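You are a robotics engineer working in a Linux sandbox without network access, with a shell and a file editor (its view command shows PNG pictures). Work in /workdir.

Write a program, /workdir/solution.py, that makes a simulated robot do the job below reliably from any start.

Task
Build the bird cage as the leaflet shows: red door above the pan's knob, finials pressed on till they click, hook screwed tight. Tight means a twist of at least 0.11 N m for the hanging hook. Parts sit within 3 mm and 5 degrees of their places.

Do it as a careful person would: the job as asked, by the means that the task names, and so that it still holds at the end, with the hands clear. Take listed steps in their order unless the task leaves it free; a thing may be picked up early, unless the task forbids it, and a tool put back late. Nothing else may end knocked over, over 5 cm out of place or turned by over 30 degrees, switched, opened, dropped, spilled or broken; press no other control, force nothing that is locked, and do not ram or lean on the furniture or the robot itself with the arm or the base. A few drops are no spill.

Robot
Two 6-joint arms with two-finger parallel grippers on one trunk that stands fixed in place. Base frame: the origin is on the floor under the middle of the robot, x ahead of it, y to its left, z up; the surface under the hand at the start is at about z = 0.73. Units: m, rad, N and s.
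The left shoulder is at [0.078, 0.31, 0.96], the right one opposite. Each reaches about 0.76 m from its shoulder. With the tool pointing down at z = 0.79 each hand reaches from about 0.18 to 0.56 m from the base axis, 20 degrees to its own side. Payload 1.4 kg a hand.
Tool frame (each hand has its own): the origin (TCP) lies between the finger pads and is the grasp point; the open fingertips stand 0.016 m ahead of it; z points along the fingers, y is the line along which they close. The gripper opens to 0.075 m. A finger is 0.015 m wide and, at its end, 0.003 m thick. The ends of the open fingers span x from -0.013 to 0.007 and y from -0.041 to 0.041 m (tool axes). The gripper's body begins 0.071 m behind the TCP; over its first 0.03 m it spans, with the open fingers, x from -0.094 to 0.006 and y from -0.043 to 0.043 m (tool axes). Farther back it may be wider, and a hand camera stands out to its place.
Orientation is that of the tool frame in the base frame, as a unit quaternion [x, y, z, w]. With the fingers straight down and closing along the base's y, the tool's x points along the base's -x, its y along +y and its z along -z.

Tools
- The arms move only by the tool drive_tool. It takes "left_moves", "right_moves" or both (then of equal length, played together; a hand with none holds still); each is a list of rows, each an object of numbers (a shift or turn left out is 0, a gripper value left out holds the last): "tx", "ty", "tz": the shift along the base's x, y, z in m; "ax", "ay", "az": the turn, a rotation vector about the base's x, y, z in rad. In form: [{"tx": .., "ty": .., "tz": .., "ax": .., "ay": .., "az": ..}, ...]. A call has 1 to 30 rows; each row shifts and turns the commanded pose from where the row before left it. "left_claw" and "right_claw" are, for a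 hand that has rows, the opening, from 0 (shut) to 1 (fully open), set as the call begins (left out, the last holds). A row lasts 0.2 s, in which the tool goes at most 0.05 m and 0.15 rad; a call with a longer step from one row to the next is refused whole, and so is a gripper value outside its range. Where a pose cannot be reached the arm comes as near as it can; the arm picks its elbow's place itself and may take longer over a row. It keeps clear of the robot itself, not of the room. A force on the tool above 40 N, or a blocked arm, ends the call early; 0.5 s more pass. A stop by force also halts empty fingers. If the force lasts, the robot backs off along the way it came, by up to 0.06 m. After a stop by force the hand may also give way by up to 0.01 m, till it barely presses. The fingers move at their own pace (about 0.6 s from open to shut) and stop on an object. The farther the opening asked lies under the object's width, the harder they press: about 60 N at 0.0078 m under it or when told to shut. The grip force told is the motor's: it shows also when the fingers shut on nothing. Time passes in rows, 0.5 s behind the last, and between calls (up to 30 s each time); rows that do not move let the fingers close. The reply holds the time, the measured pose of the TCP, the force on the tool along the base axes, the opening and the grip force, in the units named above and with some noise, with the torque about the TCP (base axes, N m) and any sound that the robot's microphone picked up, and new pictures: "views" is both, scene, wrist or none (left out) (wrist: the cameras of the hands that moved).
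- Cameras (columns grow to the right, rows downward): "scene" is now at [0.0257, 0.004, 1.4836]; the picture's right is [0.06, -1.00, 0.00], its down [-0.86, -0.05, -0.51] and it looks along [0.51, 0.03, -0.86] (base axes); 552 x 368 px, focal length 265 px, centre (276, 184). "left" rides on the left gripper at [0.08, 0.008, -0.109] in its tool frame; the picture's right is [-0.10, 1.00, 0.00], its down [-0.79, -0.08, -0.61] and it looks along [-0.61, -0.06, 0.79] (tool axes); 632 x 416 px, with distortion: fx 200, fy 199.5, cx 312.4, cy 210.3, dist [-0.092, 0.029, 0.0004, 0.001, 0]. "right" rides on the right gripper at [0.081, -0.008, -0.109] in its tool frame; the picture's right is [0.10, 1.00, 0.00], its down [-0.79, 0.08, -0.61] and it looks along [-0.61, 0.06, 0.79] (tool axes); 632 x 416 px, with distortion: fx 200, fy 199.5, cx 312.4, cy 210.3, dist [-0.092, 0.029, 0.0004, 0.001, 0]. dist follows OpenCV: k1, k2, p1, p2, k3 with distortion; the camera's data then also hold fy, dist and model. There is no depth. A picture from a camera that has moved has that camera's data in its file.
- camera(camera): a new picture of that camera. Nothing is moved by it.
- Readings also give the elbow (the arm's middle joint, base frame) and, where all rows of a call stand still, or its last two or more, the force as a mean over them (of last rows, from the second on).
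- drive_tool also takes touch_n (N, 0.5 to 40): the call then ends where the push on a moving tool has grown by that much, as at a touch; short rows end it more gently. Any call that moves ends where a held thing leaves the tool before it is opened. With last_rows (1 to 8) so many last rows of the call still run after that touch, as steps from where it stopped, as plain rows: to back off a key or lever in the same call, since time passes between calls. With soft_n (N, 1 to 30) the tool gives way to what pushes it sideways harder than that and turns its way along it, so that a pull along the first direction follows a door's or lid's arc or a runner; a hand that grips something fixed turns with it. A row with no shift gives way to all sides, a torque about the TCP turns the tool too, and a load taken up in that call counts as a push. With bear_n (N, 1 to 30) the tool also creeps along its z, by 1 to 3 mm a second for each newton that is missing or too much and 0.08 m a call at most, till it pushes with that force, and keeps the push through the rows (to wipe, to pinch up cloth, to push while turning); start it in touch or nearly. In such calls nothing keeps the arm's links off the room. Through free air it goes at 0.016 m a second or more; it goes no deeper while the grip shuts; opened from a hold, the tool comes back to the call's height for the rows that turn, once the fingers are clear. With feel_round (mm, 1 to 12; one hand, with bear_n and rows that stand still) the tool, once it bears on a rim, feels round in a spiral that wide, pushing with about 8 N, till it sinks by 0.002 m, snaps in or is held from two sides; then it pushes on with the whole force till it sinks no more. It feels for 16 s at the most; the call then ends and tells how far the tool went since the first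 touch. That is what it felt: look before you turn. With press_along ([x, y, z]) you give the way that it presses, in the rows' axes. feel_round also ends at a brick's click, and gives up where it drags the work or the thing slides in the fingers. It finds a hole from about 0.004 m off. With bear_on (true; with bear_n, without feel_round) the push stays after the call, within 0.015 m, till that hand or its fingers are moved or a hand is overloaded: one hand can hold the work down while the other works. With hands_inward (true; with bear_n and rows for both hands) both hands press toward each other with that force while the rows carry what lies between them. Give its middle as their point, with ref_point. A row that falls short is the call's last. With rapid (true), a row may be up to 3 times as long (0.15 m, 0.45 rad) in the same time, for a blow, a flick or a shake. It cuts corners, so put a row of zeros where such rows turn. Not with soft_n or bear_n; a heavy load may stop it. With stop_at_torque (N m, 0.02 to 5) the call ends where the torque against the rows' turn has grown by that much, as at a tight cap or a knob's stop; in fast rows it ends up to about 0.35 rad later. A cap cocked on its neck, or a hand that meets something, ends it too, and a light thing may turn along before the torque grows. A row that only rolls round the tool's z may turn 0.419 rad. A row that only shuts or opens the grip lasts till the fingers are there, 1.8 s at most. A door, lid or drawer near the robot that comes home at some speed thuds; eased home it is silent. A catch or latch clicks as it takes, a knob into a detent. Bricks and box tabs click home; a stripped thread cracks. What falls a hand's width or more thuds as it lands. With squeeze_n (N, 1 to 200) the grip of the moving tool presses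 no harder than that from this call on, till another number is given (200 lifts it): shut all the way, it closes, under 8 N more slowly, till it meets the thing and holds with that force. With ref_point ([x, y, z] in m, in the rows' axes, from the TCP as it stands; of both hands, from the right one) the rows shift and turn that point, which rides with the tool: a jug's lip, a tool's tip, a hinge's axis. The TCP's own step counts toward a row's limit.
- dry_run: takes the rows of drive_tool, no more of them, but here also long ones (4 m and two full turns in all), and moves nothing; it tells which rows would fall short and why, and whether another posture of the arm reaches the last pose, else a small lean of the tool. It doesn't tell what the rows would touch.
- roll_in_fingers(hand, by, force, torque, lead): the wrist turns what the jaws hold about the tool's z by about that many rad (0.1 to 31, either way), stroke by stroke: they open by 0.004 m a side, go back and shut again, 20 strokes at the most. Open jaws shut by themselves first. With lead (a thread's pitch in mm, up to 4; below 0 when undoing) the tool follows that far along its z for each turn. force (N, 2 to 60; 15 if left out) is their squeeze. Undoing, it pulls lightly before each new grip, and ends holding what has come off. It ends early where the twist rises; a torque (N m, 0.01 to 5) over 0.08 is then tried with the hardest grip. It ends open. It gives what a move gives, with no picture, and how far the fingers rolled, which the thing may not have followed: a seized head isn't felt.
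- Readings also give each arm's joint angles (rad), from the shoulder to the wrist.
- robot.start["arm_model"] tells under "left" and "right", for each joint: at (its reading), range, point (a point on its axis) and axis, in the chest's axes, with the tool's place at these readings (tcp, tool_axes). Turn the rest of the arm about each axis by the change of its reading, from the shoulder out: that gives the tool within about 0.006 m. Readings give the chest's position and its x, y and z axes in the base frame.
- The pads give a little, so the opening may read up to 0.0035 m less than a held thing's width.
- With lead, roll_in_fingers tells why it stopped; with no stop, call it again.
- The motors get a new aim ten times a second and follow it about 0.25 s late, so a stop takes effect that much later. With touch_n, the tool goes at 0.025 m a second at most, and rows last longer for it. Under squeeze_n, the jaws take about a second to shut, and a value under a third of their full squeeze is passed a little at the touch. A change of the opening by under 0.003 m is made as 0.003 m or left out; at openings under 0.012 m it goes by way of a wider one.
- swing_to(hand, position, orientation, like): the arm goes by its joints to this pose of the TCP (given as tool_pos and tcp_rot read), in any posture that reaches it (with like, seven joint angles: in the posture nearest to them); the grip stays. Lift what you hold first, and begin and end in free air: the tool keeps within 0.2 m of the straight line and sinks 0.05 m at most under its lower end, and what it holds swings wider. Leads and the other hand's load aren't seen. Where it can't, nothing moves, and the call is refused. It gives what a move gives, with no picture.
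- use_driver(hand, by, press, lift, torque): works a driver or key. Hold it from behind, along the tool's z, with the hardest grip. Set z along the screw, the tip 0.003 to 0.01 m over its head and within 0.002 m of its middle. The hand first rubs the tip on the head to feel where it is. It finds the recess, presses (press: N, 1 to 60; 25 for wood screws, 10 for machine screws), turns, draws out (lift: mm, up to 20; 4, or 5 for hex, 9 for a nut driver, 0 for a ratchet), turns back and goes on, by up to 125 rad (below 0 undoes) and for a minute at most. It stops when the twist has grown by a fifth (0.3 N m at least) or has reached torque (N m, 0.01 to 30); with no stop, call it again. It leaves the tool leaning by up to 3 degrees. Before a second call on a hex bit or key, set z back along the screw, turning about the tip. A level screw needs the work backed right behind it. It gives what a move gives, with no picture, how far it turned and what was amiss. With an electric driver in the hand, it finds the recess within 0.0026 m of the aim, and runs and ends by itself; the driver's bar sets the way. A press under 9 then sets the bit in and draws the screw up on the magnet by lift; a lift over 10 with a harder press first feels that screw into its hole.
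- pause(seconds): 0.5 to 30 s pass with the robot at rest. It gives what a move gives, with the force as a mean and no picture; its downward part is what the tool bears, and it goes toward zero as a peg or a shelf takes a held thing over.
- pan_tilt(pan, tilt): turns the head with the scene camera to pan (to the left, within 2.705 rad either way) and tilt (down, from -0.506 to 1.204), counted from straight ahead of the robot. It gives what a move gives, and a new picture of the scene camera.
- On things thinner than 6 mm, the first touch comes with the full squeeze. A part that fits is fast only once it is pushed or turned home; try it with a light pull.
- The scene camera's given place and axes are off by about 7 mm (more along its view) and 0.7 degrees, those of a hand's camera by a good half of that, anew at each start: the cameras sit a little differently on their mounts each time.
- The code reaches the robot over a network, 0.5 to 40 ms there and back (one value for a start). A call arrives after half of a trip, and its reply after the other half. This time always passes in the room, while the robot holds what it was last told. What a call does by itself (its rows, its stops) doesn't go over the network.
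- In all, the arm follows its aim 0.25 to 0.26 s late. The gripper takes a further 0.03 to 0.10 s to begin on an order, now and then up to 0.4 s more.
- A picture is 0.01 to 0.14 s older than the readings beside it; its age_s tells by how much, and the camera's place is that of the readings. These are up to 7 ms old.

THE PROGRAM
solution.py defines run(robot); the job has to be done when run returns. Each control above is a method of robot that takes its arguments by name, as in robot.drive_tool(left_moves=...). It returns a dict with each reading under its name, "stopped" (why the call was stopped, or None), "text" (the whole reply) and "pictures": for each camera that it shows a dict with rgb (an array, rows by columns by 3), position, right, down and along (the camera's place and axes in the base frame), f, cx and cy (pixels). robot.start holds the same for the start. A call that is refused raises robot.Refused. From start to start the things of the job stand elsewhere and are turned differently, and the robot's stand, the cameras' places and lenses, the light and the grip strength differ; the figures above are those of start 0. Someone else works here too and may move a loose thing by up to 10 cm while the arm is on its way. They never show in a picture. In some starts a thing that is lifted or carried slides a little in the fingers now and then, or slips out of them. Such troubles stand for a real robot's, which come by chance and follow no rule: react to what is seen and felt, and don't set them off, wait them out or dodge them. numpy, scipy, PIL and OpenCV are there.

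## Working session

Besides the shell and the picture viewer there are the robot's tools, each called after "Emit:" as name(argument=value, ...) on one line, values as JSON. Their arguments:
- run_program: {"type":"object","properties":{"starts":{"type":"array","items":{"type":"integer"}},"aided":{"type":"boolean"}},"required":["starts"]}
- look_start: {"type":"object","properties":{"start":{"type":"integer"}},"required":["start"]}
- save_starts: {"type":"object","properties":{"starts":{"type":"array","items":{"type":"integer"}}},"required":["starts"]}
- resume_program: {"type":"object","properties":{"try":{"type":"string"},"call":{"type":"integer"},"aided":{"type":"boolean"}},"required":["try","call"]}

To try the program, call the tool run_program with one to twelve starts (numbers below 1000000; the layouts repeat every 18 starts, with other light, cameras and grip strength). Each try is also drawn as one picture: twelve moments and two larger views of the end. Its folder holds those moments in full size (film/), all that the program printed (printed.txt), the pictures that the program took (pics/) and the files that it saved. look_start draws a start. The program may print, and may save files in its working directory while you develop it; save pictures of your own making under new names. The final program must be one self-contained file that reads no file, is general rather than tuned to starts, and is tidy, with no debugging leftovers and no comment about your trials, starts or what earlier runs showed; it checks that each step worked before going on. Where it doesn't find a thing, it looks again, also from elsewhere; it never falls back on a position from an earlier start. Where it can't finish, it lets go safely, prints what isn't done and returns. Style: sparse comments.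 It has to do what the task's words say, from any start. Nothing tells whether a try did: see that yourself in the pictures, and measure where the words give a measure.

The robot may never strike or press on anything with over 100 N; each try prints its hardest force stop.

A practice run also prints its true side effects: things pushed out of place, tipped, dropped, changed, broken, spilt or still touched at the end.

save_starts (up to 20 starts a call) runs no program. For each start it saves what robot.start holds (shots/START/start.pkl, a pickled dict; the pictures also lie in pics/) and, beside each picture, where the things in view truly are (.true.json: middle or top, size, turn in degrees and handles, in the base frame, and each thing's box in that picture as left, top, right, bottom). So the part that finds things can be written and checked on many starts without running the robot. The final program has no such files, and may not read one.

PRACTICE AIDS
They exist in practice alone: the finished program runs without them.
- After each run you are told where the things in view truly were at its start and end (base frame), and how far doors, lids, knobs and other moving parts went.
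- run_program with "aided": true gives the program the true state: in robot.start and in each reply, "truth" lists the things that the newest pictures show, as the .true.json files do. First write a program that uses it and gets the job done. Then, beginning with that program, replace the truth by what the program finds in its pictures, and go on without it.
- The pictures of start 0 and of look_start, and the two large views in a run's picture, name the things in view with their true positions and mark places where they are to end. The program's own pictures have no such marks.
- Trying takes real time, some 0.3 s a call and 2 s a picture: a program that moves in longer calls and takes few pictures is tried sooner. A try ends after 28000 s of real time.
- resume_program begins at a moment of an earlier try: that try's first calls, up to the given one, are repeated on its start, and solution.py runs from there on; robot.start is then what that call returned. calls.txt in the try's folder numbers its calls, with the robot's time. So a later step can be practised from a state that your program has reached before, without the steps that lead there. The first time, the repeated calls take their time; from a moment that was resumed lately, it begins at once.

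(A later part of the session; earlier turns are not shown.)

Emit:
run_program(starts=[60,61,62,63,64,65,66,67,68,69,70,71], aided=true)

```text
start 60: the program ran to its end; ended at 865 s after 436 calls; force stops 0; side effects: none; picture: runs/025_start60/film.png
truly, at the start (base frame, m): cage base middle [0.542, 0.03, 0.753], turned -90.0 degrees; sliding pan middle [0.355, 0.01, 0.739], turned 1.0 degrees; floor grate middle [0.338, -0.211, 0.739], turned -86.0 degrees; feed cup middle [0.322, -0.476, 0.745], turned -14.0 degrees; feed cup middle [0.526, -0.459, 0.745], turned 169.0 degrees; grooved post middle [0.37, 0.333, 0.832], turned -93.0 degrees; grooved post middle [0.367, 0.281, 0.832], turned -93.0 degrees; grooved post middle [0.365, 0.229, 0.832], turned -93.0 degrees; grooved post middle [0.362, 0.177, 0.832], turned -93.0 degrees; door panel middle [0.531, 0.455, 0.807], turned 15.0 degrees; plain long panel middle [0.544, 0.405, 0.807], turned 15.0 degrees; short panel middle [0.555, 0.36, 0.807], turned 15.0 degrees; short panel middle [0.568, 0.31, 0.807], turned 15.0 degrees; perch middle [0.577, 0.209, 0.751], turned -91.0 degrees; perch middle [0.577, 0.169, 0.751], turned -91.0 degrees; cage roof middle [0.514, -0.219, 0.759], turned -93.0 degrees
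truly, at the end (base frame, m): cage base middle [0.392, 0.012, 0.753], turned -76.0 degrees; sliding pan middle [0.368, 0.004, 0.747], turned -76.0 degrees; floor grate middle [0.392, 0.013, 0.776], turned 104.0 degrees; feed cup middle [0.283, -0.347, 0.747], turned -30.0 degrees; feed cup middle [0.495, -0.355, 0.755], turned -169.0 degrees; grooved post middle [0.37, 0.333, 0.832], turned -93.0 degrees; grooved post middle [0.367, 0.281, 0.832], turned -93.0 degrees; grooved post middle [0.365, 0.229, 0.832], turned -93.0 degrees; grooved post middle [0.481, -0.059, 0.84], turned 103.0 degrees; door panel middle [0.531, 0.455, 0.807], turned 15.0 degrees; plain long panel middle [0.544, 0.405, 0.807], turned 15.0 degrees; short panel middle [0.555, 0.36, 0.807], turned 15.0 degrees; short panel middle [0.568, 0.31, 0.807], turned 15.0 degrees; perch middle [0.536, 0.255, 0.735], turned -78.0 degrees; perch middle [0.577, 0.169, 0.751], turned -91.0 degrees; cage roof middle [0.514, -0.219, 0.759], turned -93.0 degrees

start 61: the program ran to its end; ended at 850 s after 475 calls; force stops 0; side effects: cage cup0 on the floor; picture: runs/025_start61/film.png
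truly, at the start (base frame, m): cage base middle [0.542, 0.08, 0.753], turned -90.0 degrees; sliding pan middle [0.368, 0.073, 0.739], turned 0.0 degrees; floor grate middle [0.371, -0.152, 0.739], turned -85.0 degrees; feed cup middle [0.302, -0.419, 0.745], turned -175.0 degrees; feed cup middle [0.38, -0.277, 0.745], turned -4.0 degrees; grooved post middle [0.359, 0.376, 0.832], turned -97.0 degrees; grooved post middle [0.352, 0.324, 0.832], turned -97.0 degrees; grooved post middle [0.346, 0.273, 0.832], turned -97.0 degrees; grooved post middle [0.339, 0.221, 0.832], turned -97.0 degrees; door panel middle [0.579, 0.488, 0.807], turned 2.0 degrees; plain long panel middle [0.58, 0.436, 0.807], turned 2.0 degrees; short panel middle [0.582, 0.39, 0.807], turned 2.0 degrees; short panel middle [0.583, 0.338, 0.807], turned 2.0 degrees; perch middle [0.605, 0.262, 0.751], turned -86.0 degrees; perch middle [0.608, 0.222, 0.751], turned -86.0 degrees; cage roof middle [0.564, -0.152, 0.759], turned -90.0 degrees
truly, at the end (base frame, m): cage base middle [0.38, -0.045, 0.753], turned -89.0 degrees; sliding pan middle [0.355, -0.045, 0.747], turned -89.0 degrees; floor grate middle [0.379, -0.046, 0.776], turned -89.0 degrees; feed cup middle [0.379, -0.005, 0.79], turned -14.0 degrees; grooved post middle [0.359, 0.376, 0.832], turned -97.0 degrees; grooved post middle [0.352, 0.324, 0.832], turned -97.0 degrees; grooved post middle [0.346, 0.273, 0.832], turned -97.0 degrees; grooved post middle [0.451, -0.135, 0.84], turned -179.0 degrees; door panel middle [0.579, 0.488, 0.807], turned 2.0 degrees; plain long panel middle [0.58, 0.436, 0.807], turned 2.0 degrees; short panel middle [0.582, 0.39, 0.807], turned 2.0 degrees; short panel middle [0.583, 0.338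, 0.807], turned 2.0 degrees; perch middle [0.629, 0.263, 0.751], turned -86.0 degrees; perch middle [0.515, 0.163, 0.735], turned -74.0 degrees; cage roof middle [0.564, -0.152, 0.759], turned -90.0 degrees; finial middle [0.348, -0.276, 0.739], turned 85.0 degrees

start 62: the program ran to its end; ended at 890 s after 413 calls; force stops 0; side effects: none; picture: runs/025_start62/film.png
truly, at the start (base frame, m): cage base middle [0.492, -0.07, 0.753], turned -90.0 degrees; sliding pan middle [0.3, -0.079, 0.739], turned -175.0 degrees; floor grate middle [0.292, -0.258, 0.739], turned 173.0 degrees; feed cup middle [0.301, -0.368, 0.745], turned -104.0 degrees; feed cup middle [0.305, -0.554, 0.745], turned 103.0 degrees; grooved post middle [0.263, 0.268, 0.832], turned -89.0 degrees; grooved post middle [0.264, 0.216, 0.832], turned -89.0 degrees; grooved post middle [0.265, 0.164, 0.832], turned -89.0 degrees; grooved post middle [0.267, 0.112, 0.832], turned -89.0 degrees; door panel middle [0.491, 0.391, 0.807], turned 12.0 degrees; plain long panel middle [0.503, 0.34, 0.807], turned 12.0 degrees; short panel middle [0.513, 0.295, 0.807], turned 12.0 degrees; short panel middle [0.524, 0.244, 0.807], turned 12.0 degrees; perch middle [0.461, 0.108, 0.751], turned -94.0 degrees; perch middle [0.458, 0.068, 0.751], turned -94.0 degrees; cage roof middle [0.482, -0.309, 0.759], turned -94.0 degrees
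truly, at the end (base frame, m): cage base middle [0.376, -0.077, 0.753], turned -97.0 degrees; sliding pan middle [0.352, -0.073, 0.747], turned -97.0 degrees; floor grate middle [0.377, -0.077, 0.776], turned -97.0 degrees; feed cup middle [0.382, -0.037, 0.79], turned -87.0 degrees; feed cup middle [0.231, -0.392, 0.745], turned 151.0 degrees; grooved post middle [0.263, 0.268, 0.832], turned -89.0 degrees; grooved post middle [0.264, 0.216, 0.832], turned -89.0 degrees; grooved post middle [0.265, 0.164, 0.832], turned -89.0 degrees; grooved post middle [0.496, -0.108, 0.77], turned 98.0 degrees; door panel middle [0.491, 0.391, 0.807], turned 12.0 degrees; plain long panel middle [0.503, 0.34, 0.807], turned 12.0 degrees; short panel middle [0.513, 0.295, 0.807], turned 12.0 degrees; short panel middle [0.524, 0.244, 0.807], turned 12.0 degrees; perch middle [0.461, 0.109, 0.751], turned -94.0 degrees; perch middle [0.337, 0.131, 0.735], turned -41.0 degrees; cage roof middle [0.482, -0.309, 0.759], turned -94.0 degrees

start 63: the program ran to its end; ended at 861 s after 405 calls; force stops 0; side effects: cage cup1 on the floor; picture: runs/025_start63/film.png
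truly, at the start (base frame, m): cage base middle [0.498, -0.026, 0.753], turned -90.0 degrees; sliding pan middle [0.312, -0.026, 0.739], turned 92.0 degrees; floor grate middle [0.294, -0.236, 0.739], turned -103.0 degrees; feed cup middle [0.3, -0.377, 0.745], turned 133.0 degrees; feed cup middle [0.231, -0.41, 0.745], turned 111.0 degrees; grooved post middle [0.249, 0.358, 0.832], turned -91.0 degrees; grooved post middle [0.25, 0.305, 0.832], turned -89.0 degrees; grooved post middle [0.25, 0.253, 0.832], turned -89.0 degrees; grooved post middle [0.251, 0.201, 0.832], turned -89.0 degrees; door panel middle [0.456, 0.421, 0.807], turned 5.0 degrees; plain long panel middle [0.461, 0.369, 0.807], turned 5.0 degrees; short panel middle [0.464, 0.324, 0.807], turned 5.0 degrees; short panel middle [0.469, 0.272, 0.807], turned 5.0 degrees; perch middle [0.41, 0.168, 0.751], turned -100.0 degrees; perch middle [0.403, 0.129, 0.751], turned -100.0 degrees; cage roof middle [0.48, -0.265, 0.759], turned -90.0 degrees
truly, at the end (base frame, m): cage base middle [0.382, -0.026, 0.753], turned -83.0 degrees; sliding pan middle [0.357, -0.029, 0.747], turned -83.0 degrees; floor grate middle [0.383, -0.027, 0.776], turned 97.0 degrees; feed cup middle [0.378, 0.012, 0.79], turned 68.0 degrees; grooved post middle [0.259, 0.345, 0.832], turned -74.0 degrees; grooved post middle [0.276, 0.294, 0.832], turned -72.0 degrees; grooved post middle [0.292, 0.245, 0.832], turned -72.0 degrees; grooved post middle [0.255, -0.33, 0.741], turned -46.0 degrees; door panel middle [0.456, 0.421, 0.807], turned 5.0 degrees; plain long panel middle [0.461, 0.369, 0.807], turned 5.0 degrees; short panel middle [0.464, 0.324, 0.807], turned 5.0 degrees; short panel middle [0.469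, 0.272, 0.807], turned 5.0 degrees; perch middle [0.451, 0.162, 0.75], turned -80.0 degrees; perch middle [0.403, 0.131, 0.751], turned -101.0 degrees; cage roof middle [0.48, -0.265, 0.759], turned -90.0 degrees; finial middle [0.458, -0.416, 0.739], turned -65.0 degrees

start 64: the program ran to its end; ended at 988 s after 514 calls; force stops 0; side effects: none; picture: runs/025_start64/film.png
truly, at the start (base frame, m): cage base middle [0.542, -0.02, 0.753], turned -90.0 degrees; sliding pan middle [0.363, -0.012, 0.739], turned 1.0 degrees; floor grate middle [0.357, -0.216, 0.739], turned 73.0 degrees; feed cup middle [0.377, -0.512, 0.745], turned 5.0 degrees; feed cup middle [0.536, -0.515, 0.745], turned 11.0 degrees; grooved post middle [0.297, 0.298, 0.832], turned -87.0 degrees; grooved post middle [0.299, 0.246, 0.832], turned -87.0 degrees; grooved post middle [0.302, 0.194, 0.832], turned -87.0 degrees; grooved post middle [0.305, 0.142, 0.832], turned -87.0 degrees; door panel middle [0.509, 0.388, 0.807], turned 11.0 degrees; plain long panel middle [0.519, 0.337, 0.807], turned 11.0 degrees; short panel middle [0.528, 0.292, 0.807], turned 11.0 degrees; short panel middle [0.538, 0.241, 0.807], turned 11.0 degrees; perch middle [0.596, 0.161, 0.751], turned -85.0 degrees; perch middle [0.599, 0.121, 0.751], turned -85.0 degrees; cage roof middle [0.557, -0.27, 0.759], turned -89.0 degrees
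truly, at the end (base frame, m): cage base middle [0.371, -0.066, 0.753], turned -98.0 degrees; sliding pan middle [0.346, -0.064, 0.747], turned -98.0 degrees; floor grate middle [0.371, -0.067, 0.776], turned 82.0 degrees; feed cup middle [0.364, -0.107, 0.79], turned -141.0 degrees; feed cup middle [0.532, -0.394, 0.749], turned 65.0 degrees; grooved post middle [0.297, 0.298, 0.832], turned -87.0 degrees; grooved post middle [0.299, 0.246, 0.832], turned -87.0 degrees; grooved post middle [0.302, 0.194, 0.832], turned -87.0 degrees; grooved post middle [0.39, 0.076, 0.771], turned -98.0 degrees; door panel middle [0.509, 0.388, 0.807], turned 11.0 degrees; plain long panel middle [0.519, 0.337, 0.807], turned 11.0 degrees; short panel middle [0.528, 0.292, 0.807], turned 11.0 degrees; short panel middle [0.538, 0.241, 0.807], turned 11.0 degrees; perch middle [0.596, 0.162, 0.751], turned -85.0 degrees; perch middle [0.469, 0.155, 0.735], turned 20.0 degrees; cage roof middle [0.557, -0.269, 0.759], turned -89.0 degrees

start 65: the program ran to its end; ended at 1034 s after 529 calls; force stops 0; side effects: cage finial1 on the floor; picture: runs/025_start65/film.png
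truly, at the start (base frame, m): cage base middle [0.492, 0.08, 0.753], turned -90.0 degrees; sliding pan middle [0.307, 0.069, 0.739], turned 2.0 degrees; floor grate middle [0.313, -0.192, 0.739], turned -74.0 degrees; feed cup middle [0.566, -0.367, 0.745], turned -144.0 degrees; feed cup middle [0.377, -0.427, 0.745], turned -31.0 degrees; grooved post middle [0.264, 0.386, 0.832], turned -70.0 degrees; grooved post middle [0.282, 0.337, 0.832], turned -70.0 degrees; grooved post middle [0.3, 0.289, 0.832], turned -70.0 degrees; grooved post middle [0.319, 0.24, 0.832], turned -70.0 degrees; door panel middle [0.554, 0.506, 0.807], turned 12.0 degrees; plain long panel middle [0.564, 0.455, 0.807], turned 12.0 degrees; short panel middle [0.574, 0.41, 0.807], turned 12.0 degrees; short panel middle [0.584, 0.359, 0.807], turned 12.0 degrees; perch middle [0.481, 0.266, 0.751], turned -80.0 degrees; perch middle [0.488, 0.227, 0.751], turned -80.0 degrees; cage roof middle [0.502, -0.171, 0.759], turned -96.0 degrees
truly, at the end (base frame, m): cage base middle [0.383, 0.05, 0.753], turned -74.0 degrees; sliding pan middle [0.36, 0.042, 0.747], turned -74.0 degrees; floor grate middle [0.382, 0.049, 0.776], turned -74.0 degrees; feed cup middle [0.393, 0.01, 0.79], turned -160.0 degrees; feed cup middle [0.396, -0.31, 0.749], turned -17.0 degrees; grooved post middle [0.264, 0.386, 0.832], turned -69.0 degrees; grooved post middle [0.282, 0.338, 0.832], turned -70.0 degrees; grooved post middle [0.3, 0.289, 0.832], turned -69.0 degrees; grooved post middle [0.378, 0.195, 0.741], turned -14.0 degrees; door panel middle [0.554, 0.506, 0.807], turned 12.0 degrees; plain long panel middle [0.564, 0.455, 0.807], turned 12.0 degrees; short panel middle [0.574, 0.41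, 0.807], turned 12.0 degrees; short panel middle [0.584, 0.359, 0.807], turned 12.0 degrees; perch middle [0.481, 0.266, 0.751], turned -80.0 degrees; perch middle [0.489, 0.221, 0.754], turned -87.0 degrees; cage roof middle [0.502, -0.171, 0.759], turned -96.0 degrees

start 66: the program ran to its end; ended at 912 s after 510 calls; force stops 0; side effects: none; picture: runs/025_start66/film.png
truly, at the start (base frame, m): cage base middle [0.492, -0.02, 0.753], turned -90.0 degrees; sliding pan middle [0.304, 0.006, 0.739], turned 1.0 degrees; floor grate middle [0.291, -0.29, 0.739], turned -82.0 degrees; feed cup middle [0.248, -0.518, 0.745], turned 71.0 degrees; feed cup middle [0.303, -0.431, 0.745], turned 10.0 degrees; grooved post middle [0.279, 0.297, 0.832], turned -75.0 degrees; grooved post middle [0.293, 0.247, 0.832], turned -75.0 degrees; grooved post middle [0.306, 0.196, 0.832], turned -75.0 degrees; grooved post middle [0.32, 0.146, 0.832], turned -75.0 degrees; door panel middle [0.511, 0.428, 0.807], turned -10.0 degrees; plain long panel middle [0.502, 0.377, 0.807], turned -10.0 degrees; short panel middle [0.494, 0.332, 0.807], turned -10.0 degrees; short panel middle [0.485, 0.28, 0.807], turned -10.0 degrees; perch middle [0.499, 0.167, 0.751], turned -78.0 degrees; perch middle [0.508, 0.128, 0.751], turned -78.0 degrees; cage roof middle [0.476, -0.252, 0.759], turned -83.0 degrees
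truly, at the end (base frame, m): cage base middle [0.384, -0.028, 0.753], turned -93.0 degrees; sliding pan middle [0.359, -0.029, 0.747], turned -92.0 degrees; floor grate middle [0.384, -0.029, 0.776], turned 88.0 degrees; feed cup middle [0.383, -0.069, 0.79], turned -72.0 degrees; feed cup middle [0.386, 0.011, 0.79], turned 158.0 degrees; grooved post middle [0.279, 0.297, 0.832], turned -75.0 degrees; grooved post middle [0.293, 0.247, 0.832], turned -75.0 degrees; grooved post middle [0.306, 0.196, 0.832], turned -75.0 degrees; grooved post middle [0.45, -0.121, 0.84], turned -1.0 degrees; door panel middle [0.511, 0.428, 0.807], turned -10.0 degrees; plain long panel middle [0.502, 0.377, 0.807], turned -10.0 degrees; short panel middle [0.494, 0.332, 0.807], turned -10.0 degrees; short panel middle [0.485, 0.28, 0.807], turned -10.0 degrees; perch middle [0.499, 0.17, 0.751], turned -78.0 degrees; perch middle [0.569, -0.1, 0.735], turned 116.0 degrees; cage roof middle [0.476, -0.252, 0.759], turned -83.0 degrees

start 67: the program ran to its end; ended at 1003 s after 498 calls; force stops 0; side effects: none; picture: runs/025_start67/film.png
truly, at the start (base frame, m): cage base middle [0.492, 0.13, 0.753], turned -90.0 degrees; sliding pan middle [0.31, 0.131, 0.739], turned 6.0 degrees; floor grate middle [0.306, -0.056, 0.739], turned -87.0 degrees; feed cup middle [0.275, -0.268, 0.745], turned -80.0 degrees; feed cup middle [0.509, -0.374, 0.745], turned -58.0 degrees; grooved post middle [0.311, 0.57, 0.832], turned -93.0 degrees; grooved post middle [0.308, 0.518, 0.832], turned -93.0 degrees; grooved post middle [0.305, 0.466, 0.832], turned -93.0 degrees; grooved post middle [0.302, 0.414, 0.832], turned -93.0 degrees; door panel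 middle [0.527, 0.545, 0.807], turned -22.0 degrees; plain long panel middle [0.507, 0.497, 0.807], turned -22.0 degrees; short panel middle [0.49, 0.454, 0.807], turned -22.0 degrees; short panel middle [0.47, 0.406, 0.807], turned -22.0 degrees; perch middle [0.473, 0.315, 0.751], turned -90.0 degrees; perch middle [0.473, 0.275, 0.751], turned -90.0 degrees; cage roof middle [0.482, -0.118, 0.759], turned -89.0 degrees
truly, at the end (base frame, m): cage base middle [0.382, 0.102, 0.753], turned -78.0 degrees; sliding pan middle [0.357, 0.098, 0.747], turned -78.0 degrees; floor grate middle [0.381, 0.102, 0.776], turned 102.0 degrees; feed cup middle [0.373, 0.14, 0.79], turned 96.0 degrees; feed cup middle [0.389, 0.063, 0.79], turned 128.0 degrees; grooved post middle [0.311, 0.57, 0.832], turned -93.0 degrees; grooved post middle [0.308, 0.518, 0.832], turned -93.0 degrees; grooved post middle [0.305, 0.466, 0.832], turned -93.0 degrees; grooved post middle [0.469, 0.029, 0.84], turned -77.0 degrees; door panel middle [0.527, 0.545, 0.807], turned -22.0 degrees; plain long panel middle [0.507, 0.497, 0.807], turned -22.0 degrees; short panel middle [0.49, 0.454, 0.807], turned -22.0 degrees; short panel middle [0.473, 0.405, 0.807], turned -22.0 degrees; perch middle [0.501, 0.318, 0.751], turned -90.0 degrees; perch middle [0.473, 0.277, 0.751], turned -91.0 degrees; cage roof middle [0.482, -0.118, 0.759], turned -89.0 degrees

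start 68: the program ran to its end; ended at 209 s after 105 calls; force stops 0; side effects: none; picture: runs/025_start68/film.png
truly, at the start (base frame, m): cage base middle [0.492, 0.03, 0.753], turned -90.0 degrees; sliding pan middle [0.31, 0.041, 0.739], turned 4.0 degrees; floor grate middle [0.281, -0.173, 0.739], turned -91.0 degrees; feed cup middle [0.408, -0.478, 0.745], turned -3.0 degrees; feed cup middle [0.264, -0.331, 0.745], turned -135.0 degrees; grooved post middle [0.273, 0.407, 0.832], turned -76.0 degrees; grooved post middle [0.285, 0.356, 0.832], turned -76.0 degrees; grooved post middle [0.298, 0.306, 0.832], turned -76.0 degrees; grooved post middle [0.31, 0.255, 0.832], turned -76.0 degrees; door panel middle [0.55, 0.455, 0.807], turned 1.0 degrees; plain long panel middle [0.55, 0.403, 0.807], turned 1.0 degrees; short panel middle [0.551, 0.357, 0.807], turned 1.0 degrees; short panel middle [0.552, 0.305, 0.807], turned 1.0 degrees; perch middle [0.525, 0.211, 0.751], turned -84.0 degrees; perch middle [0.529, 0.171, 0.751], turned -84.0 degrees; cage roof middle [0.472, -0.203, 0.759], turned -82.0 degrees
truly, at the end (base frame, m): cage base middle [0.492, 0.03, 0.753], turned -90.0 degrees; sliding pan middle [0.467, 0.028, 0.747], turned -90.0 degrees; floor grate middle [0.272, -0.09, 0.739], turned -91.0 degrees; feed cup middle [0.264, -0.331, 0.745], turned -135.0 degrees; grooved post middle [0.273, 0.407, 0.832], turned -76.0 degrees; grooved post middle [0.285, 0.356, 0.832], turned -76.0 degrees; grooved post middle [0.298, 0.306, 0.832], turned -76.0 degrees; grooved post middle [0.31, 0.255, 0.832], turned -76.0 degrees; door panel middle [0.55, 0.455, 0.807], turned 1.0 degrees; plain long panel middle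 [0.55, 0.403, 0.807], turned 1.0 degrees; short panel middle [0.551, 0.357, 0.807], turned 1.0 degrees; short panel middle [0.552, 0.305, 0.807], turned 1.0 degrees; perch middle [0.525, 0.211, 0.751], turned -84.0 degrees; perch middle [0.529, 0.171, 0.751], turned -84.0 degrees; cage roof middle [0.472, -0.203, 0.759], turned -82.0 degrees; finial middle [0.32, -0.412, 0.753], turned -90.0 degrees
k_up(thing, self.first_grip(thing, targets, **options))
    ~~~~~~~~~~~~^^^^^^^^^^^^^^^^^^^^^^^^^^^^^^^^^^^^^^^^^^^^^^^^^^^
  File "<string>", line 5, in pu
  File "/workdir/dev/core.py", line 1984, in pick_up
    self.take(thing, choice)
    ~~~~~~~~~^^^^^^^^^^^^^^^
  File "/workdir/dev/core.py", line 2013, in take
    raise Trouble(f'missed the {thing.kind.name}')
core.Trouble: missed the grate

start 69: the program ran to its end; ended at 1024 s after 602 calls; force stops 0; side effects: cage finial1 on the floor; picture: runs/025_start69/film.png
truly, at the start (base frame, m): cage base middle [0.542, -0.07, 0.753], turned -90.0 degrees; sliding pan middle [0.364, -0.082, 0.739], turned 3.0 degrees; floor grate middle [0.352, -0.279, 0.739], turned -101.0 degrees; feed cup middle [0.304, -0.46, 0.745], turned -17.0 degrees; feed cup middle [0.38, -0.412, 0.745], turned 47.0 degrees; grooved post middle [0.363, 0.284, 0.832], turned -92.0 degrees; grooved post middle [0.361, 0.232, 0.832], turned -92.0 degrees; grooved post middle [0.359, 0.18, 0.832], turned -92.0 degrees; grooved post middle [0.358, 0.128, 0.832], turned -92.0 degrees; door panel middle [0.503, 0.387, 0.807], turned 16.0 degrees; plain long panel middle [0.517, 0.337, 0.807], turned 16.0 degrees; short panel middle [0.529, 0.293, 0.807], turned 16.0 degrees; short panel middle [0.544, 0.243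, 0.807], turned 16.0 degrees; perch middle [0.628, 0.128, 0.751], turned -80.0 degrees; perch middle [0.635, 0.089, 0.751], turned -80.0 degrees; cage roof middle [0.538, -0.328, 0.759], turned -95.0 degrees
truly, at the end (base frame, m): cage base middle [0.375, -0.038, 0.753], turned -90.0 degrees; sliding pan middle [0.351, -0.037, 0.747], turned -90.0 degrees; floor grate middle [0.375, -0.039, 0.776], turned 90.0 degrees; feed cup middle [0.41, -0.325, 0.747], turned 82.0 degrees; feed cup middle [0.375, -0.08, 0.79], turned -151.0 degrees; grooved post middle [0.363, 0.284, 0.832], turned -92.0 degrees; grooved post middle [0.361, 0.232, 0.832], turned -92.0 degrees; grooved post middle [0.359, 0.18, 0.832], turned -92.0 degrees; grooved post middle [0.446, -0.128, 0.84], turned 93.0 degrees; door panel middle [0.503, 0.387, 0.807], turned 16.0 degrees; plain long panel middle [0.517, 0.337, 0.807], turned 16.0 degrees; short panel middle [0.529, 0.293, 0.807], turned 16.0 degrees; short panel middle [0.544, 0.243, 0.807], turned 16.0 degrees; perch middle [0.628, 0.127, 0.751], turned -79.0 degrees; perch middle [0.568, 0.177, 0.735], turned -100.0 degrees; cage roof middle [0.571, -0.244, 0.759], turned -97.0 degrees

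start 70: the program ran to its end; ended at 1034 s after 634 calls; force stops 0; side effects: none; picture: runs/025_start70/film.png
truly, at the start (base frame, m): cage base middle [0.492, -0.02, 0.753], turned -90.0 degrees; sliding pan middle [0.305, -0.035, 0.739], turned 1.0 degrees; floor grate middle [0.285, -0.236, 0.739], turned -65.0 degrees; feed cup middle [0.301, -0.373, 0.745], turned 87.0 degrees; feed cup middle [0.235, -0.413, 0.745], turned -158.0 degrees; grooved post middle [0.315, 0.274, 0.832], turned -85.0 degrees; grooved post middle [0.32, 0.222, 0.832], turned -85.0 degrees; grooved post middle [0.324, 0.17, 0.832], turned -85.0 degrees; grooved post middle [0.328, 0.118, 0.832], turned -85.0 degrees; door panel middle [0.573, 0.42, 0.807], turned -30.0 degrees; plain long panel middle [0.548, 0.375, 0.807], turned -30.0 degrees; short panel middle [0.525, 0.335, 0.807], turned -30.0 degrees; short panel middle [0.499, 0.289, 0.807], turned -30.0 degrees; perch middle [0.468, 0.169, 0.751], turned -78.0 degrees; perch middle [0.477, 0.13, 0.751], turned -78.0 degrees; cage roof middle [0.48, -0.265, 0.759], turned -90.0 degrees
truly, at the end (base frame, m): cage base middle [0.367, -0.022, 0.753], turned -87.0 degrees; sliding pan middle [0.343, -0.024, 0.747], turned -87.0 degrees; floor grate middle [0.368, -0.021, 0.776], turned -87.0 degrees; feed cup middle [0.366, 0.018, 0.79], turned 155.0 degrees; feed cup middle [0.37, -0.06, 0.79], turned 117.0 degrees; grooved post middle [0.316, 0.275, 0.832], turned -85.0 degrees; grooved post middle [0.32, 0.224, 0.832], turned -85.0 degrees; grooved post middle [0.327, 0.174, 0.832], turned -86.0 degrees; grooved post middle [0.441, -0.108, 0.84], turned 92.0 degrees; door panel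 middle [0.573, 0.42, 0.807], turned -30.0 degrees; plain long panel middle [0.548, 0.375, 0.807], turned -30.0 degrees; short panel middle [0.525, 0.335, 0.807], turned -30.0 degrees; short panel middle [0.499, 0.289, 0.807], turned -30.0 degrees; perch middle [0.468, 0.169, 0.751], turned -78.0 degrees; perch middle [0.477, 0.13, 0.751], turned -78.0 degrees; cage roof middle [0.481, -0.265, 0.759], turned -90.0 degrees

start 71: the program ran to its end; ended at 795 s after 366 calls; force stops 0; side effects: none; picture: runs/025_start71/film.png
truly, at the start (base frame, m): cage base middle [0.592, 0.08, 0.753], turned -90.0 degrees; sliding pan middle [0.41, 0.067, 0.739], turned 0.0 degrees; floor grate middle [0.387, -0.153, 0.739], turned -90.0 degrees; feed cup middle [0.482, -0.423, 0.745], turned -163.0 degrees; feed cup middle [0.388, -0.279, 0.745], turned 73.0 degrees; grooved post middle [0.396, 0.389, 0.832], turned -89.0 degrees; grooved post middle [0.397, 0.337, 0.832], turned -89.0 degrees; grooved post middle [0.398, 0.285, 0.832], turned -89.0 degrees; grooved post middle [0.399, 0.233, 0.832], turned -89.0 degrees; door panel middle [0.614, 0.521, 0.807], turned -34.0 degrees; plain long panel middle [0.585, 0.477, 0.807], turned -34.0 degrees; short panel middle [0.559, 0.439, 0.807], turned -34.0 degrees; short panel middle [0.531, 0.396, 0.807], turned -34.0 degrees; perch middle [0.602, 0.26, 0.751], turned -88.0 degrees; perch middle [0.604, 0.22, 0.751], turned -88.0 degrees; cage roof middle [0.579, -0.163, 0.759], turned -90.0 degrees
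truly, at the end (base frame, m): cage base middle [0.445, 0.05, 0.753], turned -76.0 degrees; sliding pan middle [0.422, 0.043, 0.747], turned -76.0 degrees; floor grate middle [0.445, 0.05, 0.776], turned -76.0 degrees; feed cup middle [0.454, 0.012, 0.79], turned -91.0 degrees; feed cup middle [0.435, 0.088, 0.79], turned -161.0 degrees; grooved post middle [0.396, 0.389, 0.832], turned -89.0 degrees; grooved post middle [0.397, 0.337, 0.832], turned -89.0 degrees; grooved post middle [0.398, 0.285, 0.832], turned -89.0 degrees; grooved post middle [0.655, 0.13, 0.741], turned -102.0 degrees; door panel middle [0.614, 0.521, 0.807], turned -34.0 degrees; plain long panel middle [0.585, 0.477, 0.807], turned -34.0 degrees; short panel middle [0.559, 0.439, 0.807], turned -34.0 degrees; short panel middle [0.531, 0.396, 0.807], turned -34.0 degrees; perch middle [0.602, 0.26, 0.751], turned -88.0 degrees; perch middle [0.52, 0.172, 0.735], turned 7.0 degrees; cage roof middle [0.579, -0.163, 0.759], turned -89.0 degrees
```

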